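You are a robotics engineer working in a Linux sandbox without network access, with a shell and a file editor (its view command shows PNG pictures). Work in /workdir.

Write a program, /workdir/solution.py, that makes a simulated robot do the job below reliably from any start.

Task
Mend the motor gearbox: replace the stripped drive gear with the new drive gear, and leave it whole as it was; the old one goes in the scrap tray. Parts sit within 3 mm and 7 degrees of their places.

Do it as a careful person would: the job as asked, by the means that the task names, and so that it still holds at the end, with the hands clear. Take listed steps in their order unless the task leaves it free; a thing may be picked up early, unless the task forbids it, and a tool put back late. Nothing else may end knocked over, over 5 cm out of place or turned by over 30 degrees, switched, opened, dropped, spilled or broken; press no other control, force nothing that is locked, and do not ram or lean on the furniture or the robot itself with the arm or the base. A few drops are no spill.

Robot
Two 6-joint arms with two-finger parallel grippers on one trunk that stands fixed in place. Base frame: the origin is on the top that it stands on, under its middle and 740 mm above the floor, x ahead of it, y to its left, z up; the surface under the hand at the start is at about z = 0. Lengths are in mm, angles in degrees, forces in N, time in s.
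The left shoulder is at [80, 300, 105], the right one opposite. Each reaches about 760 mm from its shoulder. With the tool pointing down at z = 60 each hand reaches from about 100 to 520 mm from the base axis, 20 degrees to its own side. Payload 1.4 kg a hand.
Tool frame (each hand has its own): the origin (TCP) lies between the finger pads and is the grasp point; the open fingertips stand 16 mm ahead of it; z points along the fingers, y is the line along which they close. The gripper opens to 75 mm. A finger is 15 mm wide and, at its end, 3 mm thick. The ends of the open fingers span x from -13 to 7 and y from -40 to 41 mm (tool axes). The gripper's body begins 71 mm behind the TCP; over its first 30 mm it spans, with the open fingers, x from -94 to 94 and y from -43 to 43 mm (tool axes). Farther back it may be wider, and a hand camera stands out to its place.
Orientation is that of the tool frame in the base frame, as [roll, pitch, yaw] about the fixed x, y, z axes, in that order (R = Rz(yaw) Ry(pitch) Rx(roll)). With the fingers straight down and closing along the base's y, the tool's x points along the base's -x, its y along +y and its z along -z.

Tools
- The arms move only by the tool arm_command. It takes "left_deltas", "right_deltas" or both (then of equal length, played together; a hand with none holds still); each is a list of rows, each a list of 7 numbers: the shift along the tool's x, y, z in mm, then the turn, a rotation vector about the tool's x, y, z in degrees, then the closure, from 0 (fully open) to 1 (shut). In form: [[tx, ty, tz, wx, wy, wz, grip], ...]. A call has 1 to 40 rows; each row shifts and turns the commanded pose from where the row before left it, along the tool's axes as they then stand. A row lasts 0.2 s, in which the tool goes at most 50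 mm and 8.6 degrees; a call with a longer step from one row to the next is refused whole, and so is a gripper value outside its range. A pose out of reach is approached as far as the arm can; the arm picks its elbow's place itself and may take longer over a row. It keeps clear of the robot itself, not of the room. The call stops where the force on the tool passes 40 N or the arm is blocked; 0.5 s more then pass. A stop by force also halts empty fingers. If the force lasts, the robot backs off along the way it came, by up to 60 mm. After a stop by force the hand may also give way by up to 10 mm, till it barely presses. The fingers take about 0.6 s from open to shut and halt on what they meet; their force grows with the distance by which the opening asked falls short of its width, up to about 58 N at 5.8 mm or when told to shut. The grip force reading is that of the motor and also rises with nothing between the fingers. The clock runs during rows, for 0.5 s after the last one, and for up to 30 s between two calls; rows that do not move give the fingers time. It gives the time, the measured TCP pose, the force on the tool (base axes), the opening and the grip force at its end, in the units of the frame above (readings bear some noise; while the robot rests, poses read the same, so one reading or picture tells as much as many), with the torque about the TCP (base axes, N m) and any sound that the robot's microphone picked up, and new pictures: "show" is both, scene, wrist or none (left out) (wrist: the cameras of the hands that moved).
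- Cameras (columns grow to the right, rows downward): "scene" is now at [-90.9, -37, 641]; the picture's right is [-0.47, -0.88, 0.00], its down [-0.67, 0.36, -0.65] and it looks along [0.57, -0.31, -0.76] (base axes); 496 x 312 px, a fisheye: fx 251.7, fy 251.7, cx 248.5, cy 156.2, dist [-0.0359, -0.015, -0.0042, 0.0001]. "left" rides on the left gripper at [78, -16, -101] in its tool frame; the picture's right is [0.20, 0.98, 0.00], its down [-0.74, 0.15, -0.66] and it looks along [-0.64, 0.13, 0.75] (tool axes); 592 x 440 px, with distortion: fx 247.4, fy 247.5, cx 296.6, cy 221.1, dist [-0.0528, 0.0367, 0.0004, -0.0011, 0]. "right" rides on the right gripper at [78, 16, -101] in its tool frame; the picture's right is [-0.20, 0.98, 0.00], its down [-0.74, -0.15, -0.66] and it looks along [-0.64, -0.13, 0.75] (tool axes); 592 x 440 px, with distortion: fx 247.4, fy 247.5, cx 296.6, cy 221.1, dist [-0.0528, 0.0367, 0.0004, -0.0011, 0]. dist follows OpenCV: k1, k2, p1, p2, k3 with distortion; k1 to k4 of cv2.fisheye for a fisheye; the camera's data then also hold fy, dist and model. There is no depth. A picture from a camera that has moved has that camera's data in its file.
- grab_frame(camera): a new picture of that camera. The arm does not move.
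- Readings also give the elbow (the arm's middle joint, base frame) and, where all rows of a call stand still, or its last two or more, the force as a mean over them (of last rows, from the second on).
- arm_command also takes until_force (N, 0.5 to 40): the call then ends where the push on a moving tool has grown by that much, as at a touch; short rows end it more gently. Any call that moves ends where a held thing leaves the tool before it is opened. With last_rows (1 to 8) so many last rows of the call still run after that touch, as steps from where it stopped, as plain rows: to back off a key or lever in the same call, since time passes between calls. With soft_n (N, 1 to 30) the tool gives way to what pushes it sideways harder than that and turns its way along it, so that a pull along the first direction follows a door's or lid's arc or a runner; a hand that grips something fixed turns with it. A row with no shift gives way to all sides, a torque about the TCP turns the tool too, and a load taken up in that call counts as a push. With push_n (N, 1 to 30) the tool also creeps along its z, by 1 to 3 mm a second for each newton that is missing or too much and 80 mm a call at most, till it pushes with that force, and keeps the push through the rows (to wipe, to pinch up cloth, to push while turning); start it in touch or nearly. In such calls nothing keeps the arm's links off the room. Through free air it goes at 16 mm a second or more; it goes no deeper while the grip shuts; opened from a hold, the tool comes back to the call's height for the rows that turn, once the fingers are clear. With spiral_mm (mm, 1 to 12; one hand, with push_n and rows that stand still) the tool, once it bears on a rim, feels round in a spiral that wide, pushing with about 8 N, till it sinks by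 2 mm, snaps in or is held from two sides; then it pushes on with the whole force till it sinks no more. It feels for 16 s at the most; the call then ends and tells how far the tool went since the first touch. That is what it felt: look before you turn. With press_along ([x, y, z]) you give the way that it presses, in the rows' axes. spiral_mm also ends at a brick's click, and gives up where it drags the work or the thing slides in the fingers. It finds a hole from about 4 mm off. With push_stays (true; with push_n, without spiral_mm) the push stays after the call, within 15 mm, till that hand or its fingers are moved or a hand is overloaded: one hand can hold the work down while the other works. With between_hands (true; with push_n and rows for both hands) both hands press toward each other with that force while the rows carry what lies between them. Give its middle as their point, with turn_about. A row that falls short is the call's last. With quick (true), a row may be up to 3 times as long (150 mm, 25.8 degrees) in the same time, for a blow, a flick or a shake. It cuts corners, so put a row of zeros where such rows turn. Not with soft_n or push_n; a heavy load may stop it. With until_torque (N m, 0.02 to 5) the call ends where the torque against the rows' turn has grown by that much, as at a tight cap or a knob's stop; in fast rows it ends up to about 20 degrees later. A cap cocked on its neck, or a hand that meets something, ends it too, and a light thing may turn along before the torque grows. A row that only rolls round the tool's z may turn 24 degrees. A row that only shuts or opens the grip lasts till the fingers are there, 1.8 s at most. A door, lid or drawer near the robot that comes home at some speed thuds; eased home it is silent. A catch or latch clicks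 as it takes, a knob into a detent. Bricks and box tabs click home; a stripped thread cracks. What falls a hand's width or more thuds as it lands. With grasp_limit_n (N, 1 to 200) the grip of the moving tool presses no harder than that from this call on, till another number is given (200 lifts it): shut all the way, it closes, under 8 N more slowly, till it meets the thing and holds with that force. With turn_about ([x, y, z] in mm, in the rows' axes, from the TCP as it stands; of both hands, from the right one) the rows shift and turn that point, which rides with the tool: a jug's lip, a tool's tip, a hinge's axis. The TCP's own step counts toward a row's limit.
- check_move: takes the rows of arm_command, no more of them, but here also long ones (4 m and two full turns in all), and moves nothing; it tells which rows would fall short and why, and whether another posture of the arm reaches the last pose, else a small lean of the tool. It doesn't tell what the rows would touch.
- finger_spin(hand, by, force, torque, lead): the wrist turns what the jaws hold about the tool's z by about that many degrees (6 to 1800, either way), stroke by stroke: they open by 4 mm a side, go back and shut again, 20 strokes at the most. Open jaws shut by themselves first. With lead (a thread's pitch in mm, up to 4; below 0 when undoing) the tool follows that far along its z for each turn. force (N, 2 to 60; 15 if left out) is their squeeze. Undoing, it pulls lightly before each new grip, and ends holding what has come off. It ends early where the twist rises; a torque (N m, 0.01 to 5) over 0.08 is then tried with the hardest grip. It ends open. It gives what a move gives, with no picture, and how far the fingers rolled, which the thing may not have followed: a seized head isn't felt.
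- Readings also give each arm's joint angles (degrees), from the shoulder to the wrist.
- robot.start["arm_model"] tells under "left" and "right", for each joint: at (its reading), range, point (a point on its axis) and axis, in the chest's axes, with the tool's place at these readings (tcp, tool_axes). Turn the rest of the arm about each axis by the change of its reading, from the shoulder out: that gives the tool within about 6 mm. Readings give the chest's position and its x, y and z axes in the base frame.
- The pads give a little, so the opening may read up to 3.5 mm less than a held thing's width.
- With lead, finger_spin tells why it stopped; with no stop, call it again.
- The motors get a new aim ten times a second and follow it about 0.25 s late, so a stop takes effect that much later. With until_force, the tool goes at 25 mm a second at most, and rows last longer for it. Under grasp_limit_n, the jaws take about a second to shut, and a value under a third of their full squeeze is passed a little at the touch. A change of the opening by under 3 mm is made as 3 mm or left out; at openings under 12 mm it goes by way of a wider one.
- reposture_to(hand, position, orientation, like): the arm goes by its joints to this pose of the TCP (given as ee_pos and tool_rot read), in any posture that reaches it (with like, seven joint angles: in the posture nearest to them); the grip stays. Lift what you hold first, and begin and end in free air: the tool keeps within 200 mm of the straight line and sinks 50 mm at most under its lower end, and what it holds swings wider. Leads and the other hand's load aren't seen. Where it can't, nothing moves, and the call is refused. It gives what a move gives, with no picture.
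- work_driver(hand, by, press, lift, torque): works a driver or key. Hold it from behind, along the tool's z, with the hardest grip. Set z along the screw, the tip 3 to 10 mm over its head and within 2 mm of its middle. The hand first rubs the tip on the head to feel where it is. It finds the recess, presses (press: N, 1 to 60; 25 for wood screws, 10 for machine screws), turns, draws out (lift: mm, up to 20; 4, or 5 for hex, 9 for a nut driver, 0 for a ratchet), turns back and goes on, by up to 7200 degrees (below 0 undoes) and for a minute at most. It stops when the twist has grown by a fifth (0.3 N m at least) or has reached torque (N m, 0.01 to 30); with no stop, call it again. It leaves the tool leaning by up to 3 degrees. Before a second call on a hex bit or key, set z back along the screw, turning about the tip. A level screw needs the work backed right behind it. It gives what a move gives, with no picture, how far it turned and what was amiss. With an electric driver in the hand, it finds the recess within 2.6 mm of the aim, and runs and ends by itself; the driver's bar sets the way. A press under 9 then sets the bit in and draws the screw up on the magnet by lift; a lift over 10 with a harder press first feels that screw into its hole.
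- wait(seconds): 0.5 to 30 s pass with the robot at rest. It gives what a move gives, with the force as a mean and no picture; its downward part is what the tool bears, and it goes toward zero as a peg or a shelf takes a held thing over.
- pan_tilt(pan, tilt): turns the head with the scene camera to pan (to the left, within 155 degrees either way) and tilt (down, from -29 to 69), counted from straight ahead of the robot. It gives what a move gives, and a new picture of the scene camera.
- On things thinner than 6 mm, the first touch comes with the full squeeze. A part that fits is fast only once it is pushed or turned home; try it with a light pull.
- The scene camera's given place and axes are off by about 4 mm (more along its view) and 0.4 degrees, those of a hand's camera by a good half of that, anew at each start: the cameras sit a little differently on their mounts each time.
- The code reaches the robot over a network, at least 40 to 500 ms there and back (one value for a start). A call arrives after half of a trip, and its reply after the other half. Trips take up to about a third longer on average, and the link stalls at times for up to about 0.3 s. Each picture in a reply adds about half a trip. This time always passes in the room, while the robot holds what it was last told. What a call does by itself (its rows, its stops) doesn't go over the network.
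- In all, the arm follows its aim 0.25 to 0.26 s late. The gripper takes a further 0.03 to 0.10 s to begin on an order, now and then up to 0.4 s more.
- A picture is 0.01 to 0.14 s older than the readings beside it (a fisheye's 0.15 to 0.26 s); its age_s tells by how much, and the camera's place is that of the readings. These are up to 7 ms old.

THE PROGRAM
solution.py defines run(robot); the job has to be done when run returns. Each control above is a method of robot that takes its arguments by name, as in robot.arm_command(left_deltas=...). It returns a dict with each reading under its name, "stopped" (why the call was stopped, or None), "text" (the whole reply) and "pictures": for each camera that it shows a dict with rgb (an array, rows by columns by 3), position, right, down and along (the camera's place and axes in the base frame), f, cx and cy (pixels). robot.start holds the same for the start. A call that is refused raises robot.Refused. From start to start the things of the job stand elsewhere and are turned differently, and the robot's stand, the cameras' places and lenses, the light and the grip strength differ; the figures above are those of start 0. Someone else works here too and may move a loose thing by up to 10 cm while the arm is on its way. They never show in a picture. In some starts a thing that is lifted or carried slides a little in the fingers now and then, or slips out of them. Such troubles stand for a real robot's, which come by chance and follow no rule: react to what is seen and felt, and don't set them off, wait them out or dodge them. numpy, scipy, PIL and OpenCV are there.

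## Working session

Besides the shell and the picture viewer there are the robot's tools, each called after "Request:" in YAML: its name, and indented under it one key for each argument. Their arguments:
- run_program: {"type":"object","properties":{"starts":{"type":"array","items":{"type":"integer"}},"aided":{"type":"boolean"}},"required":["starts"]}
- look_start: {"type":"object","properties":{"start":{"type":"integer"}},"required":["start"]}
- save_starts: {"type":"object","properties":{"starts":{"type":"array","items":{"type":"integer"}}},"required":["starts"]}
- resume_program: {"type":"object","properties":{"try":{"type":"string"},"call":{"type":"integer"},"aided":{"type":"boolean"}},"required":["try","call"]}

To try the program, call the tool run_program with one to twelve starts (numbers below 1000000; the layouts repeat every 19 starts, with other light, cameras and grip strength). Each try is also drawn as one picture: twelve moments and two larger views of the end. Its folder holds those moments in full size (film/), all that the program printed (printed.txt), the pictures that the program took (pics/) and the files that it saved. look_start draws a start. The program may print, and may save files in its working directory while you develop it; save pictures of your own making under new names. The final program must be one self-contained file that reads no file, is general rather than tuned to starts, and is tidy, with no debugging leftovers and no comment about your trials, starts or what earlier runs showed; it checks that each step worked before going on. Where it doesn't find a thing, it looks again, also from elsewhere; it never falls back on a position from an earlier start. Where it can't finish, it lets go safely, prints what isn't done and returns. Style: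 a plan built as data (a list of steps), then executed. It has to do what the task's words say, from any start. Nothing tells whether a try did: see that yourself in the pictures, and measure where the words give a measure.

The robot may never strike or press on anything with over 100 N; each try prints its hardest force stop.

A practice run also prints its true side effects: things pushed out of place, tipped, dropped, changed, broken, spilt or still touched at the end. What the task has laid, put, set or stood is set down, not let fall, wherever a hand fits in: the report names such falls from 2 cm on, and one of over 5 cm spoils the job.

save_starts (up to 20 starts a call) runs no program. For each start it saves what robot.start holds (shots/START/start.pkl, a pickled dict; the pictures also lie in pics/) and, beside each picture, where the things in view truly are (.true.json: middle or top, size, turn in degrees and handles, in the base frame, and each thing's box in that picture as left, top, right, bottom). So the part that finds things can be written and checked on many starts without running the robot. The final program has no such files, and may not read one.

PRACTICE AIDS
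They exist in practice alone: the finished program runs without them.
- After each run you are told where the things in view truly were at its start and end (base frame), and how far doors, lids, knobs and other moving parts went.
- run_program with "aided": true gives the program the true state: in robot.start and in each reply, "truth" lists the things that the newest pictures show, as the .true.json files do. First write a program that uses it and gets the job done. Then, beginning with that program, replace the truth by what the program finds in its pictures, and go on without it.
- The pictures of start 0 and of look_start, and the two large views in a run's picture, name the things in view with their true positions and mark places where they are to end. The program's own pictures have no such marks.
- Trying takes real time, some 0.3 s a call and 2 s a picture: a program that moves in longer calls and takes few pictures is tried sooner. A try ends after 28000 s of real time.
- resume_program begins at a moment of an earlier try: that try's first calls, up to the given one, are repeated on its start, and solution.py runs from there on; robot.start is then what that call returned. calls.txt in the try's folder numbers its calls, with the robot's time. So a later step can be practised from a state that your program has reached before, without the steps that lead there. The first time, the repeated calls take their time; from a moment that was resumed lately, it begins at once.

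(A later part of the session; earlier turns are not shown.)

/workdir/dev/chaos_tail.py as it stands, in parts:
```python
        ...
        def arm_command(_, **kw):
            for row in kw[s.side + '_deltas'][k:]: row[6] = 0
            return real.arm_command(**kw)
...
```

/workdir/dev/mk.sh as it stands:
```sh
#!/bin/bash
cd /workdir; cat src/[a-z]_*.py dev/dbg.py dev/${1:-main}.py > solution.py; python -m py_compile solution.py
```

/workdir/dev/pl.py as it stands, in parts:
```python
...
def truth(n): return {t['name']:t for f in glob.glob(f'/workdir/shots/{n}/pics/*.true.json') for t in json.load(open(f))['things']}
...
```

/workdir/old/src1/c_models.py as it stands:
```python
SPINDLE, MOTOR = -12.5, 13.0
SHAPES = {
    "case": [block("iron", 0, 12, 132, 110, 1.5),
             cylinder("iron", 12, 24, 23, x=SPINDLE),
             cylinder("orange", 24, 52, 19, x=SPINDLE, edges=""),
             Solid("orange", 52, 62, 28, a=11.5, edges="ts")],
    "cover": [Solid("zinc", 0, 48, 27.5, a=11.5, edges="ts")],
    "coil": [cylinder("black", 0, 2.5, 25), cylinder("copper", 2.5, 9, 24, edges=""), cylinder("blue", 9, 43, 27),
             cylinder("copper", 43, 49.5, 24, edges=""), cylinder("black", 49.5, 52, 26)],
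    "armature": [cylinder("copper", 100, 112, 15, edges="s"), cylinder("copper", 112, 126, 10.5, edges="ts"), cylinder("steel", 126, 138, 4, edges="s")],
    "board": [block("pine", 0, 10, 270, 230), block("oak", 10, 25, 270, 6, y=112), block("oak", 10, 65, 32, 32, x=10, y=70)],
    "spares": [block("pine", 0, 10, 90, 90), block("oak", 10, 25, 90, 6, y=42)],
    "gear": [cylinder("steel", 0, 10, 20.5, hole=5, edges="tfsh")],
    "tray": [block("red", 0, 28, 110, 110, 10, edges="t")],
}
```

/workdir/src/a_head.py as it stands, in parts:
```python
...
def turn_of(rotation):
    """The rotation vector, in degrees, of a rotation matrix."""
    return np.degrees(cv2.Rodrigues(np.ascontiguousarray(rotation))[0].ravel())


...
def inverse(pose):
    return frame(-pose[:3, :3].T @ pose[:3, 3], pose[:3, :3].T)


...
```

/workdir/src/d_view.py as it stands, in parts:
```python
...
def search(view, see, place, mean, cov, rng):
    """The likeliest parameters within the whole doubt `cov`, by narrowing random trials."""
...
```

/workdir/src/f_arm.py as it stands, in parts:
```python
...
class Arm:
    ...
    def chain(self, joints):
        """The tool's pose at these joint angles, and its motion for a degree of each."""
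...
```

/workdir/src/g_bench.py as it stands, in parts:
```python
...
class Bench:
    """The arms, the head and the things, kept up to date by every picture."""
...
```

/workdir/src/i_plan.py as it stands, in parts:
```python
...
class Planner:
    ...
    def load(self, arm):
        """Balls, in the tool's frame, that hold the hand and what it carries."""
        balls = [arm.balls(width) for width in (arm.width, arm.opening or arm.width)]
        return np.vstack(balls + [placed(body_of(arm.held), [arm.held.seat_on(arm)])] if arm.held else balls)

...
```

```bash
cd /workdir; cat src/j_*.py src/k_*.py
```

```text
# ----------------------------------------------------------------------------- skills

HELD_DOUBT = (0.7, 0.4, 0.6, 0.6, 0.8, 0.4)  # along the fingers' course, across it and up; and about these
POSTURE_DOUBT = (0.2, 0.3, 0.3, 1.5, 1.5, 1.0)  # of the joints' offsets in a posture that is new to an arm
GLANCES = ((320, 60, 0), (330, 260, 0), (380, -130, 0))  # where the head looks
SWEEP = [np.array((x, y, 0.0)) for x in (150, 310, 470) for y in range(-330, 620, 185)]  # and where the hands do
TRIES = 7


class Worker:
    """What the robot can do with the things on the bench. Each skill checks its outcome and raises Mishap."""

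    def __init__(self, robot):
        self.bench = Bench(robot)
        self.planner = Planner(self.bench)
        self.exits = {}  # for a hand at its work, the direction in which it leaves and the level at which it is free
        self.parked = set()
        self.vouched = set()  # things that were missed, but then found where they had been
        self.failures = 0  # in the present step

    # ---- going about

    def look(self, arm, expected=None):
        """Learns from a hand's picture, which must not speak against a thing that it should show."""
        self.bench.look(arm)
        for thing in expected.lineage() if expected else ():
            loose = thing.name != "rest" and not isinstance(thing.parent, Arm)
            if loose and thing not in self.vouched and self.bench.seen.get(thing, 1) < GONE:
                raise Lost(thing)

    def leave(self, arm):
        """Takes a hand straight out from its work."""
        direction, level = self.exits.get(arm, (UP, 0))
        for _ in range(3):
            short = level - arm.pose()[:3, 3] @ direction
            if short > 4:
                arm.go(shifted(arm.pose(), short * direction), pace=8 if arm.held else 15)
        self.exits.pop(arm, None)

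    def park(self, arm):
        if arm not in self.parked:
            self.leave(arm)
            arm.follow(self.planner.route(arm, parking(arm)), pace=20 if arm.held else 35, look=False)
            self.parked.add(arm)

    def travel(self, arm, goal):
        if not self.bench.other(arm).offers:
            self.park(self.bench.other(arm))
        self.leave(arm)
        self.parked.discard(arm)
        arm.follow(self.planner.route(arm, goal), pace=20 if arm.held else 35)

    def arrive(self, arm, goal, thing):
        """Travels to a pose by a thing, and judges that thing's place afresh from there."""
        self.travel(arm, goal)
        for each in thing.lineage() if thing else ():
            if each.loose():
                self.bench.belief.blur(each.block, (1.2, 1.2, 0, 0, 0, 0.6))
        self.look(arm, thing)

    def settle(self, arm, aim, within, thing):
        """Brings the tool to a pose that each new picture of a thing may correct."""
        blocked = 0
        for _ in range(4):
            goal = aim()
            if span(arm.pose(), goal) < 4 * within and apart(arm.pose(), goal) < within:
                return
            arm.go(goal, pace=12)
            blocked += apart(arm.pose(), goal) > 5.5
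            if blocked > 1:
                raise Mishap(f"something is in the way of the {arm.side} hand")
            self.look(arm, thing)

    def begin(self):
        for arm in self.bench.arms:
            arm.find_mount(self.bench.rng)
        self.clear()

    def clear(self):
        for arm in sorted(self.bench.arms, key=lambda arm: arm.offers):
            self.park(arm)

    # ---- finding

    def views_of(self, point, count):
        """Brings a free hand's camera to bear on a point from one side after another."""
        free = [arm for arm in self.bench.nearest(point) if not arm.held]
        for arm, aside in product(free, (0, 45, -45, 80, -80)):
            arm.opening = 15
            goal = self.planner.vantage(arm, point, aside) if count else None
            if goal is not None:
                self.travel(arm, goal)
                count -= 1
                yield arm

    def first_views(self, search):
        """Cameras that bear on where a thing was last seen, then on the whole table."""
        last = GLANCES[0] if search.thing.last_seen is None else search.thing.last_seen[:3, 3] * (1, 1, 0)
        if search.is_part:
            yield from (arm for arm in self.bench.arms if arm not in self.parked)
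            yield from self.views_of(last + UP * 15, 1)
        for point in GLANCES[:1 if search.is_part else None]:
            self.clear()
            self.bench.head.aim_at(point)
            yield self.bench.head
        for point in sorted(SWEEP, key=lambda point: np.linalg.norm(point - last)):
            yield from self.views_of(point, 1)

    def all_views(self, search):
        """After each first view, close views of what seems to be the thing, for as long as it seems so."""
        for camera in self.first_views(search):
            yield camera
            while (point := search.hunch()) is not None:
                for arm in self.views_of(point, 4):
                    yield arm
                    if not any(lead.score > PROMISING for lead in search.near(point, 30)):
                        break

    def find(self, thing):
        """Looks for a thing until the pictures leave no doubt."""
        search = Search(self.bench, thing)
        for camera in self.all_views(search):
            search.add(self.bench.look(camera))
            if search.settled():
                break
        if search.best(LIKELY) is None:
            raise Stuck(f"the {thing.name} was not found")
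        self.bench.adopt(thing, search.best(LIKELY).pose)
        if thing.last_seen is not None and span(thing.last_seen, thing.pose()) < 8:
            self.vouched.add(thing)
        self.bench.look(camera)

    def notice(self, thing):
        """Looks with the head for a thing that only has to be kept clear of."""
        search = Search(self.bench, thing)
        for point in GLANCES:
            if not search.settled():
                self.bench.head.aim_at(point)
                search.add(self.bench.look(self.bench.head))
        if search.settled():
            self.bench.adopt(thing, search.best(LIKELY).pose)

    def survey(self, thing):
        """Looks at a thing from close by, which also tells how the arm's readings are off."""
        point = carry(thing.pose(), UP * thing.height / 2)
        arm = self.bench.nearest(point)[0]
        for aside in (20, -20):
            goal = self.planner.vantage(arm, point, aside)
            if goal is not None:
                self.travel(arm, goal)
                self.look(arm, thing)

    # ---- taking and putting

    def seize(self, arm, part, grasp, way_out, start):
        """Comes in on a part from `start` mm along `way_out`, and grips it."""
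        def aim(by):
            return shifted(part.pose() @ grasp.tool, by * way_out)

        arm.opening = arm.spread = grasp.spread
        self.arrive(arm, aim(start), part)
        self.settle(arm, partial(aim, start), 3, part)
        self.exits[arm] = way_out, aim(start)[:3, 3] @ way_out
        for short in (0, 2, 3.5):  # fingers that meet a wider part under this one try higher up
            self.settle(arm, partial(aim, short), 1.3, part)
            arm.grip(0)
            excess = arm.width - grasp.width
            if -3.5 < excess < 2.5:
                seat = inverse(arm.pose()) @ part.pose()
                part.put(arm, shifted(seat, carry(seat, grasp.pivot[:3, 3]) * (0, -1, 0)), HELD_DOUBT, grasp.pivot)
                arm.held, arm.held_width = part, arm.width
                arm.bear(WEIGHTS[part.name])
                return
            arm.grip(arm.spread, look=False)
            if excess < 0:
                break
        raise Lost(part)

    @staticmethod
    def let_go(arm):
        arm.held = None
        arm.bear(0)
        arm.grip(arm.spread, look=False)

    def take(self, arm, part, grasp):
        """Grips a part and lifts it clear."""
        self.seize(arm, part, grasp, UP, self.planner.rise(part, part.pose(), grasp))
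        self.leave(arm)
        self.look(arm)

    def hand_over(self, arm, grasp, pose):
        """Holds the part out at this pose; the other hand takes it by this grasp and stands it upright."""
        part, other = arm.held, self.bench.other(arm)
        self.travel(arm, pose @ hold_of(arm).tool)
        self.look(arm)
        arm.offers = True
        for each in (arm, other):
            self.bench.belief.blur(each.offsets, POSTURE_DOUBT)
        self.seize(other, part, grasp, -(part.pose() @ grasp.tool)[:3, 2], BACK_OFF)
        self.exits = {arm: (-arm.pose()[:3, 2], BACK_OFF - arm.pose()[:3, 3] @ arm.pose()[:3, 2])}
        arm.offers, other.offers = False, True
        self.let_go(arm)
        self.park(arm)
        other.offers = False
        for each in (arm, other):
            self.bench.belief.blur(each.offsets, POSTURE_DOUBT)
        self.look(other)
        self.set_aside(other)
        part.lose()
        self.find(part)

    def feel(self, arm, centre, radius):
        """Rubs the held part round on the rim that it rests on, pressing lightly, for it to sink in."""
        angles = np.arange(0, 541, 30)
        radii = radius * np.minimum(1, np.minimum(angles, 540 - angles) / 90)
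        poses = [shifted(centre, size * bearing(angle)) for angle, size in zip(angles, radii)]
        arm.play(arm.through(poses)[1:], press=WEIGHTS[arm.held.name] + 1.5)

    def lower(self, arm, aim, within, home):
        """Lowers the held part to a pose, feeling for the way where it is held up; `home` presses it down there."""
        press = WEIGHTS[arm.held.name] + 1.5
        arm.go(aim(), pace=5, press=press * home)
        for radius in (0, 2, 3, 4.5, 6, None):
            self.bench.look(arm, slides=radius != 0)
            high = arm.pose()[2, 3] - aim()[2, 3]
            if high < within:
                return
            if radius == 0:
                arm.go(aim(), pace=5, press=press)
            elif radius:
                self.feel(arm, above(aim(), high - 1), radius)
        raise Mishap(f"the {arm.held.name} stays {high:.0f} mm high")

    @staticmethod
    def snap_in(arm):
        """Pushes the held part straight down, ever harder, till it is heard to snap in."""
        joints, press = arm.joints, 6
        while not arm.snapped and arm.force[2] < 32 and press < 46:
            press += 4
            arm.play([joints] * 3, press=(press - 2, press, press), look=False)
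        arm.play([joints] * 8, press=np.linspace(press, 3, 8), look=False)
        if not arm.snapped:
            raise Mishap(f"the {arm.held.name} does not snap in")

    def put(self, arm, parent, seat):
        """Sets the held part down, lets go and makes sure that it stays."""
        part = arm.held
        socket, rise = socket_of(part, parent), self.planner.rise(part, pose_of(parent) @ seat, hold_of(arm))
        first, *stops = [stop - seat[2, 3] for stop in socket.stops] if socket else [8]

        def aim(height):
            return above(pose_of(parent) @ seat, height) @ hold_of(arm).tool

        self.arrive(arm, aim(rise), parent)
        self.exits[arm], arm.snapped = (UP, aim(rise)[2, 3]), False
        self.settle(arm, partial(aim, first), 0.9 if socket else 3, parent)
        for stop in stops:
            self.lower(arm, partial(aim, stop), 2.5, False)
        self.lower(arm, partial(aim, 0), 3 if socket else 7, True)
        if socket and socket.snaps:
            self.snap_in(arm)
        where = inverse(pose_of(parent)) @ part.pose()
        part.strayed = False
        if socket:
            self.bench.mount(part, parent)
            part.seat = seat
        elif lean_of(seat) < 1:
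            part.put(parent, upright(*where[:2, 3], heading(where[:3, 0]), seat[2, 3]), flat(1.2, 1.5 * (part.name == "cover")))
        else:
            part.lose()
        self.let_go(arm)
        self.leave(arm)
        if part.known():
            self.look(arm, part)
        else:
            self.find(part)

    def set_aside(self, arm):
        for _, *arguments in Errand(self.planner, arm.held, None).asides(arm, hold_of(arm)):
            return self.put(*arguments)
        raise Stuck(f"there is no place for the {arm.held.name}")

    def move(self, part, target):
        """Takes a part to its target: by way of the table or the other hand where no single grasp will do."""
        for _ in range(12):
            if part.parent is target and not part.strayed:
                return
            steps = list(islice(Errand(self.planner, part, target).steps(), 1 + 2 * self.failures))
            if not steps:
                break
            skill, *arguments = steps[-1]
            getattr(self, skill)(*arguments)
        if target.name != "tray" or isinstance(part.parent, Arm) or self.bench.floors(part.centre(part.pose())[None])[0][0] is not target:
            raise Stuck(f"the {part.name} cannot be brought to the {target.name}")

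    def confirm(self, part, target):
        """Looks once more that a part is on its target."""
        self.survey(part)
        self.move(part, target)

    # ---- mishaps

    def free_hands(self):
        """Takes both hands out from their work; one that has lost its part opens first."""
        for arm in self.bench.arms:
            if arm.slipped() and arm.held.parent is arm:
                arm.held.lose()
            if arm.held and arm.held.parent is not arm:
                self.let_go(arm)
        for arm in self.bench.arms:
            self.leave(arm)
        if any(arm.offers for arm in self.bench.arms):
            self.clear()
        for arm in self.bench.arms:
            arm.offers = False

    def regain(self, mishap):
        """After a mishap: finds what is missing, and sets a part that would not go in aside to be taken anew."""
        things = self.bench.things
        if isinstance(mishap, Lost) and not isinstance(mishap.thing.parent, Arm):
            mishap.thing.lose()
        self.free_hands()
        for name in (*FIXTURES, *STANCES):
            if things[name].seat is None and things[name].last_seen is not None:
                self.find(things[name])
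        for arm in self.bench.arms:
            if arm.held and not isinstance(mishap, Lost):
                self.set_aside(arm)

    def perform(self, skill, names):
        """Does one step of the plan, trying again after each mishap."""
        mishap, self.vouched = None, set()
        for self.failures in range(TRIES):
            try:
                if mishap:
                    self.regain(mishap)
                return getattr(self, skill)(*(self.bench.things[name] for name in names))
            except Mishap as error:
                print(f"{skill} {' to '.join(names)}: {error}")
                mishap = error
        raise Stuck(mishap)

    def give_up(self):
        """Sets down what is held, and takes the hands clear."""
        for _ in range(3):
            try:
                self.free_hands()
                for arm in self.bench.arms:
                    if arm.held:
                        self.set_aside(arm)
                return self.clear()
            except (Mishap, Stuck) as error:
                print(f"letting go: {error}")


# ----------------------------------------------------------------------------- the job

PLAN = [
    ("begin",),
    ("find", "tray"), ("find", "spares"), ("find", "board"), ("find", "case"), ("notice", "easel"),
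    ("survey", "tray"), ("survey", "board"), ("survey", "case"),
    ("move", "coil", "board"),
    ("move", "armature", "rest"),
    ("move", "cover", "board"),
    ("move", "bearing", "board"),
    ("move", "ratchet", "board"),
    ("move", "spacer", "board"),
    ("move", "old gear", "tray"),
    ("move", "new gear", "case"),
    ("move", "spacer", "case"),
    ("move", "ratchet", "case"),
    ("move", "bearing", "case"),
    ("move", "cover", "case"),
    ("move", "armature", "case"),
    ("move", "coil", "case"),
    ("confirm", "old gear", "tray"),
    ("clear",),
]


def run(robot):
    worker = Worker(robot)
    for number, (skill, *names) in enumerate(PLAN):
        try:
            worker.perform(skill, names)
        except Stuck as reason:
            worker.give_up()
            print(f"Stopped, as {reason}. Not done:", "; ".join(" ".join(step) for step in PLAN[number:]))
            return
    print("Done.")
```

```bash
cd /workdir; cat dev/dbg.py dev/main.py dev/chaos_tail.py dev/vz.py dev/ed.py dev/pl.py
```

```text
# ---- development only
import pickle, time, re
np.set_printoptions(suppress=True, linewidth=200, precision=2)
LOGF = None
def say(*a):
    with open('notes.txt', 'a') as f: print(*a, file=f)
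def keep(tag, item):
    with open('log.pkl', 'ab') as f: pickle.dump((tag, item), f)
class Spy:
    def __init__(s, robot): s._r = robot; s.start = robot.start; s.Refused = robot.Refused; s.n = 0; s.last = robot.start; s.truth = {}; s._t(robot.start)
    def _t(s, r):
        for t in r.get('truth', []): s.truth[t['name']] = t
    def __getattr__(s, k):
        f = getattr(s._r, k)
        def call(**kw):
            r = f(**kw); s.n += 1; s.last = r; s._t(r)
            rows = kw.get('left_deltas') or kw.get('right_deltas') or []
            heard = [l for l in r['text'].split('\n') if 'heard' in l]
            side = 'right' if 'right_deltas' in kw else 'left'
            say(f'  #{s.n} {k} {len(rows)}', {a: b for a, b in kw.items() if 'deltas' not in a and b != 'none'}, 't', r.get('time_s'), side, r.get(side + '_ee_pos'), 'F', r.get(side + '_contact_force'), 'w', r.get(side + '_grip_width'), r.get(side + '_grasp_force'), r.get('stopped') or '',
                [l for l in r['text'].split('\n') if not re.match(r'(left|right)_|time_s|chest|head pan', l)][:6] if r.get('stopped') or 'reach' in r['text'] or 'spiral_mm' in kw else '', *heard)
            if heard: print('#%d' % s.n, *heard)
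            return r
        return call
def overlay(pic, edges, sc=2, flip=True):
    im = cv2.resize(np.ascontiguousarray(pic['rgb'][:, :, ::-1]), None, fx=sc, fy=sc, interpolation=cv2.INTER_CUBIC)
    miss = getattr(edges, 'miss', np.zeros(len(edges.pixels))); worth = getattr(edges, 'worth', np.ones(len(edges.pixels)))
    for p, m, w in zip(edges.pixels, miss, worth):
        c = (0, 255, 0) if abs(m) < 1 and w > 0.25 else (255, 0, 255)
        q = np.round((p + 0.5) * sc - 0.5).astype(int); k = 2 if sc >= 2 else 1
        if 0 <= q[0] < im.shape[1] and 0 <= q[1] < im.shape[0]: im[q[1]:q[1] + k, q[0]:q[0] + k] = c
    return np.ascontiguousarray(im[::-1, ::-1]) if flip and pic['model'] != 'fisheye' else im
TN = {'case': 'drill gear case', 'board': 'strip-down board', 'spares': 'spares board', 'tray': 'scrap tray', 'coil': 'field coil', 'armature': 'armature', 'cover': 'gear cover',
      'bearing': 'ball bearing', 'ratchet': 'hammer ratchet', 'spacer': 'spindle spacer', 'old gear': 'stripped drive gear', 'new gear': 'drive gear'}
SPY = None
def pname(p): return getattr(p, 'name', getattr(p, 'side', None))
_look = Bench.look
def look(s, camera, **k):
    t0 = time.process_time(); arm = isinstance(camera, Arm); before = camera.eye(); bp = camera.pose() if arm else before
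    view = _look(s, camera, **k)
    err = ''
    for t in SPY.last.get('truth', []):
        for k, v in TN.items():
            th = s.things[k]
            if v == t['name'] and th.known() and (th is camera.held or th is FOCUS[0] or th is FOCUS[1]):
                p = th.pose(); c = carry(p, UP * (th.height / 2 if k in STANCES else t['centre'][2]))
                err += ' %s%s t%s/%.1f' % (k, (c - t['centre']).round(1), t['tilt'], lean_of(p))
    say('LOOK', SPY.n, pname(camera) or 'head', '%.1fs' % (time.process_time() - t0), ' '.join('%s %.2f' % (t.name, f) for t, f in s.seen.items()), 'moved', gap_between(bp, camera.pose() if arm else camera.eye()).round(1),
        'held %s' % s.belief.mean[camera.held.block].round(1) if camera.held else '', 'ERR' + err if err else '')
    im = camera.picture['rgb'][:, :, ::-1]
    if view.scene:
        e = sight(view, *zip(*view.scene))
        if len(e.body): e.miss, e.worth = e.match(view, 0.8)
        im = overlay(camera.picture, e, 2)
    cv2.imwrite('v%03d%s.jpg' % (SPY.n, '' if arm else 'h'), im, [cv2.IMWRITE_JPEG_QUALITY, 70])
    keep('look', dict(n=SPY.n, side=pname(camera) or 'scene', pic={k: (cv2.imencode('.jpg', v, [cv2.IMWRITE_JPEG_QUALITY, 95])[1] if k == 'rgb' else v) for k, v in camera.picture.items()}, eye=camera.eye(), truth=dict(SPY.truth),
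                      **(dict(mount=camera.mount, width=camera.width, joints=camera.joints) if arm else {}),
                      things={t.name: (t.pose(), pname(t.parent)) for t in s.known()}))
    return view
Bench.look = look
FOCUS = [None, None]
def traced(cls, name, after=None, loud=False):
    f = getattr(cls, name)
    def g(s, *a, **k):
        label = [pname(x) if isinstance(x, (Thing, Arm)) else x for x in a if isinstance(x, (Thing, Arm, int, float, bool, str))]
        if name == 'take': FOCUS[:] = a[1], a[1].lineage()[0]
        if name == 'put': FOCUS[:] = a[0].held, a[1].lineage()[0] if a[1] else None
        if name == 'find': FOCUS[:] = a[0], None
        say('>>', name, *label, '#%d' % SPY.n); t0 = time.process_time()
        try: r = f(s, *a, **k)
        except (Mishap, Stuck) as m:
            say('!!', name, *label, m)
            if not getattr(m, 'told', 0): m.told = 1; print('#%d' % SPY.n, name, *label, '-', m)
            raise
        if after: say('<<', name, after(s, r, *a), '%.0fs' % (time.process_time() - t0))
        if loud and loud(s, r, *a): print('#%d' % SPY.n, name, *label, after(s, r, *a) if after else '')
        return r
    setattr(cls, name, g)
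def where(th): return (th.centre(th.pose()).round(), 'lean %.0f' % lean_of(th.pose()), 'yaw %.0f' % heading(th.pose()[:3, 0]), pname(th.parent)) if th.known() else None
for n_ in ('move', 'take', 'seize', 'survey', 'park', 'regain', 'give_up'): traced(Worker, n_)
traced(Worker, 'feel', loud=lambda *a: True)
traced(Worker, 'hand_over', loud=lambda *a: True)
traced(Worker, 'put', lambda s, r, arm, parent, seat: (pname(parent), seat[:3, 3].round(), round(lean_of(seat))), loud=lambda s, r, arm, parent, seat: parent is None)
traced(Worker, 'find', lambda s, r, th: where(th), loud=lambda s, r, th: th.last_seen is not None)
traced(Worker, 'notice', lambda s, r, th: where(th), loud=lambda s, r, th: not th.known())
traced(Worker, 'settle', lambda s, r, arm, aim, *a: gap_between(aim(), arm.pose()).round(1))
traced(Worker, 'lower', lambda s, r, arm, aim, *a: gap_between(aim(), arm.pose()).round(1))
traced(Search, 'add', lambda s, r, *a: [(l.centre.round().tolist(), round(lean_of(l.pose)), round(l.score, 1), l.witnesses) for l in s.leads])
traced(Arm, 'find_mount', lambda s, r, *a: r, loud=lambda s, r, *a: not r)
_run = run
def run(robot):
    global SPY
    SPY = Spy(robot)
    _run(SPY)
    print('calls', SPY.n, 'time', SPY.last.get('time_s'), 'cpu %.0f' % time.process_time())
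# ---- practice only: lets parts fall on their way, to try the recovery
DROP = {'due': set(), 'armed': False}
_travel = Worker.travel
def travel(s, arm, goal):
    if arm.held and arm.held.name in DROP['due']:
        if not s.bench.other(arm).offers: s.park(s.bench.other(arm))
        DROP['armed'] = True
    return _travel(s, arm, goal)
Worker.travel = travel
_send = Arm.send
def send(s, aims, look):
    if not (DROP['armed'] and s.held and len(aims) > 12): return _send(s, aims, look)
    DROP['armed'] = False; DROP['due'].discard(s.held.name); k = int(CH.integers(3, min(len(aims) - 5, 36))); real = s.robot
    class Open:
        Refused = real.Refused
        def arm_command(_, **kw):
            for row in kw[s.side + '_deltas'][k:]: row[6] = 0
            return real.arm_command(**kw)
    s.robot = Open(); print('#%d DROP' % SPY.n, s.held.name, 'at', aims[k][:3, 3].round())
    try: return _send(s, aims[:k + 3], False)
    finally: s.robot = real
Arm.send = send
def run(robot):
    global SPY, CH
    SPY = Spy(robot); CH = np.random.default_rng(int(abs(robot.start['pictures']['scene']['position'][0]) * 1000)); w = Worker(SPY); gone = set()
    for number, (skill, *names) in enumerate(PLAN):
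        if gone & set(names): continue
        if number >= LAST: break
        DROP['due'] = {names[0]} if skill == 'move' and CH.random() < ODDS(names[0], names[1]) else set(); n0 = SPY.n; due = bool(DROP['due'])
        try:
            w.perform(skill, names)
            if due: print('   OK', *names, SPY.n - n0, 'calls')
        except Stuck as reason:
            t = SPY.truth.get(TN[names[0]], {}); print('   FAILED', *names, reason, t.get('centre'), t.get('tilt')); w.give_up()
            if skill != 'move' or w.bench.things[names[0]].parent is w.bench.things['case']: break
            gone.add(names[0])
            if not w.bench.things[names[0]].known(): w.bench.things[names[0]].put(None, upright(3000, 0), flat(1))
    print('calls', SPY.n, 'time', SPY.last.get('time_s'), 'cpu %.0f' % time.process_time())
import sys,os,glob
src=''.join(open(f).read() for f in sorted(glob.glob('/workdir/src/[a-z]_*.py')))+open('/workdir/dev/dbg.py').read()
exec(compile(src,'src','exec'))
from ld import load
def campose(p):
    return frame(p['position'],Rotation.from_matrix(np.array([p['right'],p['down'],p['along']]).T).as_matrix())
def toolpose(r,side): return frame(r[side+'_ee_pos'],Rotation.from_euler('xyz',r[side+'_tool_rot'],degrees=True).as_matrix())
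def tile(ims,cols,out):
    h=max(i.shape[0] for i in ims); w=max(i.shape[1] for i in ims)
    ims=[np.pad(i,((0,h-i.shape[0]),(0,w-i.shape[1]),(0,0))) for i in ims]
    while len(ims)%cols: ims.append(np.zeros_like(ims[0]))
    cv2.imwrite(out,np.vstack([np.hstack(ims[i:i+cols]) for i in range(0,len(ims),cols)]))
class Fake:
    def __init__(s,n): s.start=pickle.load(open(f'/workdir/shots/{n}/start.pkl','rb'))
def logs(run):
    out=[]
    with open(f'/workdir/runs/{run}/log.pkl','rb') as f:
        while True:
            try: out.append(pickle.load(f))
            except EOFError: return out
def sub(f,a,b):
    f='/workdir/src/'+f; s=open(f).read(); assert s.count(a)==1,(f,a,s.count(a)); open(f,'w').write(s.replace(a,b))
def between(f,a,b,new):
    f='/workdir/src/'+f; s=open(f).read(); assert s.count(a)==1,(f,a,s.count(a)); i=s.index(a); j=s.index(b,i+1) if b else len(s); open(f,'w').write(s[:i]+new+s[j:])
# offline: plan the whole job on the true layouts
from vz import *
import json
N={'case':'drill gear case','board':'strip-down board','spares':'spares board','tray':'scrap tray'}
def truth(n): return {t['name']:t for f in glob.glob(f'/workdir/shots/{n}/pics/*.true.json') for t in json.load(open(f))['things']}
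class Sim:
    handed=False
    def __init__(s,n):
        s.W=Worker(Fake(n)); s.B=s.W.bench; s.P=s.W.planner; s.T=s.B.things; tr=truth(n); s.out=[]; s.worst=999
        for a in s.B.arms: s.goto(a,parking(a),False); s.W.parked.add(a)
        s.worst=999; s.out=[]
        s.ok=all(v in tr for v in N.values())
        if not s.ok: return
        for k,v in N.items(): s.T[k].put(None,upright(*tr[v]['centre'][:2],tr[v]['yaw']),flat(1,1))
        e=tr['gearbox leaflet']; s.T['easel'].put(None,upright(*e['centre'][:2],e['yaw'])@frame((0,-96,0)),flat(1,1))
    def goto(s,arm,goal,other=True):
        o=s.B.other(arm); P=s.P
        if other and o not in s.W.parked and not o.offers: s.goto(o,parking(o),False); s.W.parked.add(o)
        s.W.parked.discard(arm)
        path=P.route(arm,goal); poses=[arm.pose(joints=j) for j in path]; r=P.room(arm,placed(P.load(arm),poses)); s.worst=min(s.worst,r)
        if r<3: s.out.append('<room %.0f ends %.0f %.0f>'%(r,P.room(arm,placed(P.load(arm),[arm.pose()])),P.room(arm,placed(P.load(arm),[goal]))))
        arm.joints=path[-1]; return max(p[2,3] for p in poses)
    def hold(s,arm,part,g): part.put(arm,inverse(g.tool),HELD_DOUBT,g.pivot); arm.held=part; arm.spread=g.spread; arm.width=arm.held_width=g.width; arm.opening=0
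    def move(s,part,target):
        P=s.P
        for _ in range(10):
            if part.parent is target and not part.strayed: return True
            t0=time.time(); step=next(Errand(P,part,None).asides(part.parent,hold_of(part.parent)) if s.handed else Errand(P,part,target).steps(),None); s.handed=False; dt=time.time()-t0
            if step is None: raise Mishap('no way '+part.name)
            sk,arm,*a=step; f=lambda t:'%s%d/%d/p%d'%(arm.side[0].upper(),arm.polar(t[:3,3])[1],wrap(course_of(t)-arm.polar(t[:3,3])[0]),round(np.degrees(np.arctan2(-t[2,2],-t[2,0]))))
            if sk=='take':
                g=a[1]; arm.opening=arm.width=g.spread; src=part.pose(); s.goto(arm,above(src@g.tool,P.rise(part,src,g))); s.hold(arm,part,g); s.out.append(part.name[:5]+' '+f(src@g.tool))
            elif sk=='put':
                to,seat=a; g=hold_of(arm); dst=pose_of(to)@seat; z=s.goto(arm,above(dst@g.tool,P.rise(part,dst,g))); s.out[-1]+='>'+f(dst@g.tool)+' z%d'%z+('' if to is target else ' VIA %s'%(to.name if to else 'table'))
                part.put(to,seat,flat(1)); arm.held=None; arm.width=arm.opening=g.spread; part.strayed=False
                if lean_of(seat)>1:
                    s.out[-1]+=' DUMP%d'%lean_of(seat)
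                    if part.height<60 and abs(lean_of(seat)-90)>18: s.B.adopt(part,upright(*seat[:2,3])@STANCES[part.name][0 if lean_of(seat)<90 or part.name!='ratchet' else 2].pose())
                    else:
                        st,foot=footing(part.name,part.turned(seat,UP*heading(-seat[2,:2])) if part.name!='cover' else seat); s.B.adopt(part,upright(*foot[:2,3],heading(foot[:3,0]))@st.pose())
            else:
                g,pose=a; o=s.B.other(arm); mine=hold_of(arm); s.goto(arm,pose@mine.tool); arm.offers=True; o.opening=o.width=g.spread; s.goto(o,pose@g.backed(BACK_OFF)); o.joints=o.joints_for(pose@g.tool)
                s.out[-1]+=' HAND %s %s ang%d p%d'%(arm.joints.round(),o.joints.round(),np.degrees(np.arccos(mine.tool[:3,2]@g.tool[:3,2])),np.degrees(np.arcsin(-g.tool[2,2])))
                s.handed=True; s.hold(o,part,g); arm.held=None; arm.offers=False; o.offers=True; arm.width=arm.opening=mine.spread; arm.joints=arm.joints_for(pose@mine.backed(BACK_OFF)); s.goto(arm,parking(arm)); s.W.parked.add(arm); o.offers=False
            if dt>3: s.out[-1]+=' (%.0fs)'%dt
        raise Mishap('loop '+part.name)
if __name__=='__main__':
  for n in map(int,sys.argv[1:]):
    t0=time.time(); S=Sim(n); T=S.T
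    if not S.ok: print(n,'missing'); continue
    try:
      for skill,*names in PLAN:
        if skill in('survey','confirm'):
            th=T[names[0]]; point=carry(th.pose(),UP*th.height/2); arm=S.B.nearest(point)[0]
            for aside in (20,-20):
                g=S.P.vantage(arm,point,aside)
                if g is None: S.out.append('NOVANT '+th.name)
                else: S.goto(arm,g)
        if skill=='move': S.move(T[names[0]],T[names[1]])
    except Mishap as m: S.out.append('FAIL '+str(m))
    print(n,'%.0fs room %.0f'%(time.time()-t0,S.worst),' | '.join(S.out),flush=True)
```

```bash
cd /workdir; grep -n -B6 -A6 "reach" runs/017_start28/notes.txt | cut -c1-420 | head -70; grep -n "reach" runs/017_start35/notes.txt | cut -c1-520 | head -8; python - <<'E'
import pickle
s=pickle.load(open('/workdir/shots/0/start.pkl','rb'))
print(s['arm_model']['left']['range'],s['arm_model']['right']['range'])
E
```

```text
261-LOOK 71 left 3.3s case 0.76 cover 0.82 armature 0.69 board 0.95 rest 0.40 moved [ 0.1  2.9 -1.3  0.6 -0.5 -0. ] held [ 0.  0. -0. -0. -0.  0.] ERR armature[1.1 1.2 0.8] t5/4.7 board[ 1.3  0.8 -0. ] t0/0.0
262->> settle left 0.9 rest #71
263-  #72 arm_command 5 {'show': 'wrist'} t 376.0 left [326.2, 407.2, 155.9] F [-0.1, 0.4, -3.1] w 33.7 57.9  
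264-LOOK 72 left 2.0s case 0.76 cover 0.90 armature 0.69 board 0.97 rest 0.44 moved [ 0.2 -0.8 -0.2 -0.  -0.1 -0.3] held [ 0.1 -0.  -0.1  0.   0.   0. ] ERR armature[1.4 1.2 0.1] t1/1.1 board[ 1.   0.9 -0. ] t0/0.0
265-  #73 arm_command 2 {'show': 'wrist'} t 379.2 left [327.0, 411.4, 158.0] F [0.7, -0.6, -2.9] w 33.7 57.7  
266-LOOK 73 left 2.4s case 0.76 cover 0.96 armature 0.67 board 0.97 rest 0.33 moved [ 0.  -0.3 -0.1  0.  -0.  -0.1] held [ 0.1 -0.  -0.1  0.   0.   0. ] ERR armature[1.3 0.7 0. ] t2/2.0 board[ 1.  1. -0.] t0/0.0
267:  #74 arm_command 3 {'show': 'wrist'} t 382.9 left [327.9, 412.0, 157.4] F [0.0, -0.8, -3.4] w 33.7 57.8  ['left hand out of reach, approached as far as the arm can: row 2 (row 2: joint 4 at its end (1 is at the shoulder); short by 4.0 mm and 1.0 degrees)', "left joints allow a turn about the tool's z of: [30.0, -30.0]"]
268:!! settle left 0.9 rest the left hand halted: out of reach
269:!! put left rest the left hand halted: out of reach
270:!! move armature rest the left hand halted: out of reach
271->> regain #74
272:  #75 arm_command 6 {'show': 'wrist'} t 383.9 left [329.4, 411.8, 159.9] F [0.2, 0.0, -3.7] w 33.7 57.6  ['left hand out of reach, approached as far as the arm can: row 1 (row 1: joint 4 at its end (1 is at the shoulder); short by 12.0 mm and 1.0 degrees)', "left joints allow a turn about the tool's z of: [40.0, -30.0]"]
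273:!! regain the left hand halted: out of reach
274->> regain #75
275:  #76 arm_command 6 {'show': 'wrist'} t 385.0 left [330.0, 411.6, 165.1] F [1.0, 1.3, -3.7] w 33.7 58.5  ['left hand out of reach, approached as far as the arm can: row 1 (row 1: joint 4 at its end (1 is at the shoulder); short by 16.0 mm and 2.0 degrees)', "left joints allow a turn about the tool's z of: [40.0, -30.0]"]
276:!! regain the left hand halted: out of reach
277->> regain #76
278:  #77 arm_command 5 {'show': 'wrist'} t 386.0 left [330.7, 411.0, 167.6] F [-0.2, 0.8, -2.9] w 33.7 58.3  ['left hand out of reach, approached as far as the arm can: row 1 (row 1: joint 4 at its end (1 is at the shoulder); short by 17.0 mm and 2.0 degrees)', "left joints allow a turn about the tool's z of: [40.0, -30.0]"]
279:!! regain the left hand halted: out of reach
280->> regain #77
281:  #78 arm_command 4 {'show': 'wrist'} t 387.0 left [331.6, 410.3, 173.0] F [0.4, -0.4, -3.0] w 33.7 58.0  ['left hand out of reach, approached as far as the arm can: row 1 (row 1: joint 4 at its end (1 is at the shoulder); short by 17.0 mm and 2.0 degrees)', "left joints allow a turn about the tool's z of: [40.0, -30.0]"]
282:!! regain the left hand halted: out of reach
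283->> regain #78
284:  #79 arm_command 2 {'show': 'wrist'} t 388.0 left [333.1, 409.4, 179.8] F [-0.3, 1.0, -4.1] w 33.7 57.8  ['left hand out of reach, approached as far as the arm can: row 1 (row 1: joint 4 at its end (1 is at the shoulder); short by 12.0 mm and 1.0 degrees)', "left joints allow a turn about the tool's z of: [40.0, -30.0]"]
285:!! regain the left hand halted: out of reach
286->> give_up #79
287->> put left rest #79
288->> park right #79
289:  #80 arm_command 40 {} t 399.6 left [290.3, 353.2, 194.7] F [-0.3, 1.1, -2.2] w 33.5 56.2  ['left hand out of reach, approached as far as the arm can: row 35 (row 35: joint 4 at its end (1 is at the shoulder); short by 4.0 mm and 3.0 degrees)', "left joints allow a turn about the tool's z of: [120.0, -60.0]"]
290:!! put left rest the left hand halted: out of reach
291->> put left rest #80
292->> park right #80
293:  #81 arm_command 40 {} t 407.7 left [264.9, 391.5, 176.2] F [-0.7, -0.1, -3.0] w 33.5 57.4  ['left hand out of reach, approached as far as the arm can: row 29 (row 29: joint 4 at its end (1 is at the shoulder); short by 5.0 mm and 3.0 degrees)', "left joints allow a turn about the tool's z of: [30.0, -100.0]"]
294:!! put left rest the left hand halted: out of reach
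295->> put left rest #81
296->> park right #81
297-  #82 arm_command 29 {'show': 'wrist'} t 415.0 left [328.0, 394.1, 178.2] F [0.8, -0.6, -2.9] w 33.5 57.3  
298-LOOK 82 left 1.8s coil 0.74 armature 0.62 board 0.96 rest 0.70 moved [ 0.2 -0.   0.3 -0.  -0.3  0.1] held [ 0.3 -0.2 -0.6  0.   0.1  0. ] ERR armature[ 2.  -0.1  2. ] t1/1.8 board[ 1.4  1.  -0. ] t0/0.0
299->> settle left 0.9 rest #82
300-  #83 arm_command 5 {'show': 'wrist'} t 418.6 left [328.7, 389.8, 159.1] F [1.0, 0.8, -2.8] w 33.5 57.2  
281:  #80 arm_command 2 {'show': 'wrist'} t 427.8 left [355.5, 405.6, 164.8] F [0.0, -0.6, -2.4] w 33.9 58.1  ['left hand out of reach, approached as far as the arm can: row 1 (row 1: joint 4 at its end (1 is at the shoulder); short by 3.0 mm and 1.0 degrees)', "left joints allow a turn about the tool's z of: [20.0, -50.0]"]
282:!! settle left 0.9 rest the left hand halted: out of reach
283:!! put left rest the left hand halted: out of reach
284:!! move armature rest the left hand halted: out of reach
286:  #81 arm_command 4 {'show': 'wrist'} t 429.2 left [356.2, 405.2, 165.6] F [-0.4, 0.5, -3.1] w 33.9 58.1  ['left hand out of reach, approached as far as the arm can: row 1 (row 1: joint 4 at its end (1 is at the shoulder); short by 18.0 mm and 2.0 degrees)', "left joints allow a turn about the tool's z of: [20.0, -50.0]"]
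287:!! regain the left hand halted: out of reach
289:  #82 arm_command 4 {'show': 'wrist'} t 430.6 left [356.5, 405.1, 165.7] F [-0.2, -0.1, -3.7] w 33.9 58.2  ['left hand out of reach, approached as far as the arm can: row 1 (row 1: joint 4 at its end (1 is at the shoulder); short by 19.0 mm and 2.0 degrees)', "left joints allow a turn about the tool's z of: [20.0, -50.0]"]
290:!! regain the left hand halted: out of reach
[[-148.0, 173.0], [-88.0, 118.0], [0.0, 0.0], [2.0, 175.0], [-88.0, 88.0], [2.0, 178.0], [-118.0, 118.0]] [[-148.0, 173.0], [-88.0, 118.0], [0.0, 0.0], [2.0, 175.0], [-88.0, 88.0], [2.0, 178.0], [-118.0, 118.0]]
```

```bash
cd /workdir; cat > dev/e8.py <<'E'
def run(robot):
    b = Bench(robot)
    for arm in b.arms:
        print(arm.side, arm.joints.round(2), robot.start[arm.side+'_ee_pos'], robot.start[arm.side+'_tool_rot'])
        def probe():
            out=[]
            for q in np.arange(86, 90.6, 0.5):
                j = arm.joints.copy(); j[3] = q
                st = inverse(arm.aim) @ arm.chain(j)[0]
                r = robot.check_move(**{arm.side+'_deltas': [[*st[:3,3].tolist(), *turn_of(st[:3,:3]).tolist(), 0]]})
                m = re.search(r'short by ([\d.]+) mm and ([\d.]+)', r['text'])
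                out.append((float(q), m.groups() if m else None))
            print(out); return r
        r = probe()
        r = robot.arm_command(**{arm.side+'_deltas': [[0]*7]*3}); print(r[arm.side+'_ee_pos'], r[arm.side+'_tool_rot'])
        probe()
        r = robot.reposture_to(hand=arm.side, position=robot.start[arm.side+'_ee_pos'], orientation=robot.start[arm.side+'_tool_rot']); print(r[arm.side+'_ee_pos'], r[arm.side+'_tool_rot'])
        probe()
E
dev/mk.sh e8
```

```text
(no output)
```

Request:
run_program:
  starts: [0,28]
  aided: true

```text
start 0: the program ran to its end; ended at 10 s after 64 calls; force stops 0; side effects: none; picture: runs/018_start0/film.png
truly, at the start (base frame, mm): drill gear case middle [366.0, 107.0, 51.0], turned -71.0 degrees; drive gear middle [340.0, -53.0, 22.0], turned -100.0 degrees; armature middle [370.0, 95.0, 125.0], turned -71.0 degrees; field coil middle [370.0, 95.0, 136.0], turned -71.0 degrees; gear cover middle [366.0, 107.0, 86.0], turned -71.0 degrees; scrap top [268.0, -213.0, 4.0], turned -56.0 degrees; scrap tray middle [268.0, -213.0, 14.0], turned -56.0 degrees; strip-down board middle [238.0, 415.0, 33.0], turned -88.0 degrees; gearbox leaflet middle [565.0, 123.0, 133.0], turned -90.0 degrees; spares board middle [345.0, -54.0, 13.0], turned -100.0 degrees
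truly, at the end (base frame, mm): drill gear case middle [366.0, 107.0, 51.0], turned -71.0 degrees; drive gear middle [340.0, -53.0, 22.0], turned -100.0 degrees; armature middle [370.0, 95.0, 125.0], turned -71.0 degrees; field coil middle [370.0, 95.0, 136.0], turned -71.0 degrees; gear cover middle [366.0, 107.0, 86.0], turned -71.0 degrees; scrap top [268.0, -213.0, 4.0], turned -56.0 degrees; scrap tray middle [268.0, -213.0, 14.0], turned -56.0 degrees; strip-down board middle [238.0, 415.0, 33.0], turned -88.0 degrees; gearbox leaflet middle [565.0, 123.0, 133.0], turned -90.0 degrees; spares board middle [345.0, -54.0, 13.0], turned -100.0 degrees
left [ 0.44 25.38 74.61 80.51 89.59  0.44] [398.7, 295.7, 120.3] [-179.6, -0.5, -180.0]
[(86.0, None), (86.5, None), (87.0, None), (87.5, None), (88.0, None), (88.5, None), (89.0, ('4.0', '1.0')), (89.5, ('6.0', '2.0')), (90.0, ('9.0', '2.0')), (90.5, ('10.0', '3.0'))]
[398.7, 295.5, 120.3] [-179.6, -0.5, -180.0]
[(86.0, None), (86.5, None), (87.0, None), (87.5, None), (88.0, None), (88.5, None), (89.0, ('4.0', '1.0')), (89.5, ('6.0', '2.0')), (90.0, ('9.0', '2.0')), (90.5, ('10.0', '3.0'))]
[398.7, 295.5, 120.3] [-179.6, -0.5, -180.0]
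[(86.0, None), (86.5, None), (87.0, None), (87.5, None), (88.0, None), (88.5, None), (89.0, ('4.0', '1.0')), (89.5, ('6.0', '2.0')), (90.0, ('9.0', '2.0')), (90.5, ('10.0', '3.0'))]
right [ 0.47 26.19 73.59 81.91 89.68  0.47] [397.0, -296.2, 120.6] [179.7, -1.7, -180.0]
[(86.0, None), (86.5, None), (87.0, None), (87.5, None), (88.0, None), (88.5, None), (89.0, ('4.0', '1.0')), (89.5, ('7.0', '2.0')), (90.0, ('9.0', '2.0')), (90.5, ('11.0', '3.0'))]
[397.1, -295.9, 120.5] [179.7, -1.7, -179.9]
[(86.0, None), (86.5, None), (87.0, None), (87.5, None), (88.0, None), (88.5, None), (89.0, ('4.0', '1.0')), (89.5, ('7.0', '2.0')), (90.0, ('9.0', '2.0')), (90.5, ('11.0', '3.0'))]
[397.1, -295.9, 120.5] [179.7, -1.7, -179.9]
[(86.0, None), (86.5, None), (87.0, None), (87.5, None), (88.0, None), (88.5, None), (89.0, ('4.0', '1.0')), (89.5, ('7.0', '2.0')), (90.0, ('9.0', '2.0')), (90.5, ('11.0', '3.0'))]

start 28: the program ran to its end; ended at 15 s after 64 calls; force stops 0; side effects: none; picture: runs/018_start28/film.png
truly, at the start (base frame, mm): drill gear case middle [287.0, 115.0, 51.0], turned -116.0 degrees; drive gear middle [338.0, -41.0, 22.0], turned -89.0 degrees; armature middle [281.0, 104.0, 125.0], turned -116.0 degrees; field coil middle [281.0, 104.0, 136.0], turned -116.0 degrees; gear cover middle [287.0, 115.0, 86.0], turned -116.0 degrees; scrap top [410.0, -209.0, 4.0], turned -96.0 degrees; scrap tray middle [410.0, -209.0, 14.0], turned -96.0 degrees; strip-down board middle [270.0, 414.0, 33.0], turned -96.0 degrees; gearbox leaflet middle [572.0, 127.0, 133.0], turned -96.0 degrees; spares board middle [343.0, -41.0, 13.0], turned -89.0 degrees
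truly, at the end (base frame, mm): drill gear case middle [287.0, 115.0, 51.0], turned -116.0 degrees; drive gear middle [338.0, -41.0, 22.0], turned -89.0 degrees; armature middle [281.0, 104.0, 125.0], turned -116.0 degrees; field coil middle [281.0, 104.0, 136.0], turned -116.0 degrees; gear cover middle [287.0, 115.0, 86.0], turned -116.0 degrees; scrap top [410.0, -209.0, 4.0], turned -96.0 degrees; scrap tray middle [410.0, -209.0, 14.0], turned -96.0 degrees; strip-down board middle [270.0, 414.0, 33.0], turned -96.0 degrees; gearbox leaflet middle [572.0, 127.0, 133.0], turned -96.0 degrees; spares board middle [343.0, -41.0, 13.0], turned -89.0 degrees
left [ 0.53 25.31 75.97 79.82 89.69  0.64] [396.3, 295.4, 115.3] [-179.7, -1.1, -179.9]
[(86.0, None), (86.5, None), (87.0, None), (87.5, None), (88.0, None), (88.5, None), (89.0, ('5.0', '1.0')), (89.5, ('6.0', '2.0')), (90.0, ('9.0', '2.0')), (90.5, ('11.0', '3.0'))]
[396.3, 295.2, 115.3] [-179.7, -1.1, 180.0]
[(86.0, None), (86.5, None), (87.0, None), (87.5, None), (88.0, None), (88.5, None), (89.0, ('5.0', '1.0')), (89.5, ('6.0', '2.0')), (90.0, ('9.0', '2.0')), (90.5, ('11.0', '3.0'))]
[396.3, 295.2, 115.3] [-179.7, -1.1, 180.0]
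[(86.0, None), (86.5, None), (87.0, None), (87.5, None), (88.0, None), (88.5, None), (89.0, ('4.0', '1.0')), (89.5, ('6.0', '2.0')), (90.0, ('9.0', '2.0')), (90.5, ('11.0', '3.0'))]
right [ 0.45 26.09 73.55 82.07 89.59  0.55] [396.6, -295.8, 121.5] [179.6, -1.7, 179.9]
[(86.0, None), (86.5, None), (87.0, None), (87.5, None), (88.0, None), (88.5, None), (89.0, ('4.0', '1.0')), (89.5, ('7.0', '2.0')), (90.0, ('8.0', '2.0')), (90.5, ('10.0', '3.0'))]
[396.6, -295.5, 121.5] [179.6, -1.7, -180.0]
[(86.0, None), (86.5, None), (87.0, None), (87.5, None), (88.0, None), (88.5, None), (89.0, ('4.0', '1.0')), (89.5, ('7.0', '2.0')), (90.0, ('8.0', '2.0')), (90.5, ('10.0', '3.0'))]
[396.6, -295.5, 121.6] [179.6, -1.7, -180.0]
[(86.0, None), (86.5, None), (87.0, None), (87.5, None), (88.0, None), (88.5, None), (89.0, ('4.0', '1.0')), (89.5, ('7.0', '2.0')), (90.0, ('8.0', '2.0')), (90.5, ('10.0', '3.0'))]
```

```bash
cd /workdir; grep -n "^TABLE" /tmp/src_v*/c_models.py; python - <<'E'
import sys; sys.path.insert(0,'dev')
from pl import *
for k in ('drill gear case','strip-down board','spares board','scrap tray','gearbox leaflet'):
    a=np.array([[*truth(n)[k]['centre'][:2],truth(n)[k]['yaw']] for n in range(19) if k in truth(n)]); print(k,a.min(0),a.max(0),len(a))
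E
for r in 28 29 30 31 32 33 34 35; do grep -A12 ">> notice" runs/017_start$r/notes.txt | grep "<< add\|<< notice" | cut -c1-220; echo; done
```

```text
/tmp/src_v2/c_models.py:36:TABLE = (0, 640), (-480, 700)  # the part of it, along x and y, on which things are looked for
drill gear case [ 225.   35. -131.] [422. 176. -57.] 19
strip-down board [ 238.  270. -114.] [355. 444. -68.] 19
spares board [ 279. -128. -119.] [393.   6. -69.] 19
scrap tray [ 265. -314. -126.] [ 414. -156.  -56.] 19
gearbox leaflet [552. -22. -97.] [613. 210. -87.] 19
<< add [([479.0, 135.0, 4.0], 0, np.float64(6.6), np.int64(0)), ([645.0, -98.0, 1.0], 0, np.float64(0.1), np.int64(0)), ([309.0, 731.0, 1.0], 0, np.float64(-0.1), np.int64(0)), ([9.0, 213.0, 1.0], 0, np.float64(-0.3), np
<< notice (array([479., 135.,   1.]), 'lean 0', 'yaw -95', None) 5s

<< add [([456.0, 181.0, 3.0], 0, np.float64(6.2), np.int64(0)), ([184.0, 807.0, 1.0], 0, np.float64(-0.0), np.int64(0)), ([322.0, 787.0, 0.0], 0, np.float64(-0.2), np.int64(0)), ([1.0, 227.0, 1.0], 0, np.float64(-0.3), n
<< notice (array([456., 181.,   1.]), 'lean 0', 'yaw -90', None) 5s

<< add [([14.0, 221.0, 1.0], 0, np.float64(-0.4), np.int64(0)), ([383.0, 815.0, 1.0], 0, np.float64(-0.4), np.int64(0)), ([328.0, 745.0, 1.0], 0, np.float64(-0.5), np.int64(0)), ([206.0, 797.0, 1.0], 0, np.float64(-1.1),
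<< add [([656.0, -47.0, 1.0], 0, np.float64(-0.8), np.int64(0)), ([14.0, 219.0, 2.0], 0, np.float64(-0.9), np.int64(0)), ([441.0, 715.0, 1.0], 0, np.float64(-1.1), np.int64(0)), ([344.0, 688.0, 1.0], 0, np.float64(-1.2),

<< add [([497.0, 182.0, 4.0], 0, np.float64(6.3), np.int64(0)), ([190.0, 783.0, 1.0], 0, np.float64(0.0), np.int64(0)), ([326.0, 764.0, 1.0], 0, np.float64(-0.5), np.int64(0)), ([170.0, 798.0, 2.0], 0, np.float64(-0.7), 
<< notice (array([497., 182.,   1.]), 'lean 0', 'yaw -88', None) 4s

<< add [([475.0, 205.0, 1.0], 0, np.float64(6.3), np.int64(0)), ([227.0, -463.0, 1.0], 0, np.float64(0.7), np.int64(0)), ([288.0, 719.0, 1.0], 0, np.float64(0.3), np.int64(0)), ([319.0, 793.0, 1.0], 0, np.float64(0.1), n
<< notice (array([475., 205.,   1.]), 'lean 0', 'yaw -88', None) 4s

<< add [([200.0, 793.0, 1.0], 0, np.float64(-0.2), np.int64(0)), ([22.0, 374.0, 1.0], 0, np.float64(-0.3), np.int64(0)), ([135.0, 774.0, 1.0], 0, np.float64(-0.3), np.int64(0)), ([341.0, 779.0, 1.0], 0, np.float64(-0.4),
<< add [([688.0, -45.0, 1.0], 0, np.float64(-1.0), np.int64(0)), ([323.0, 670.0, 1.0], 0, np.float64(-1.0), np.int64(0)), ([344.0, 777.0, 1.0], 0, np.float64(-1.5), np.int64(0)), ([23.0, 374.0, 1.0], 0, np.float64(-1.5),

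<< add [([478.0, -4.0, 3.0], 0, np.float64(6.7), np.int64(0)), ([610.0, -255.0, 1.0], 0, np.float64(0.1), np.int64(0)), ([44.0, 30.0, 1.0], 0, np.float64(-0.0), np.int64(0)), ([184.0, 488.0, 1.0], 0, np.float64(-0.1), np
<< notice (array([478.,  -4.,   1.]), 'lean 0', 'yaw -97', None) 4s

<< add [([10.0, 223.0, 1.0], 0, np.float64(-0.1), np.int64(0)), ([312.0, 734.0, 1.0], 0, np.float64(-0.1), np.int64(0)), ([408.0, 756.0, 1.0], 0, np.float64(-0.3), np.int64(0)), ([391.0, 766.0, 1.0], 0, np.float64(-0.4),
<< add [([24.0, 243.0, 2.0], 0, np.float64(1.4), np.int64(0)), ([689.0, -102.0, 2.0], 0, np.float64(-0.7), np.int64(0)), ([314.0, 656.0, 1.0], 0, np.float64(-0.9), np.int64(0)), ([399.0, 761.0, 1.0], 0, np.float64(-1.1),
```

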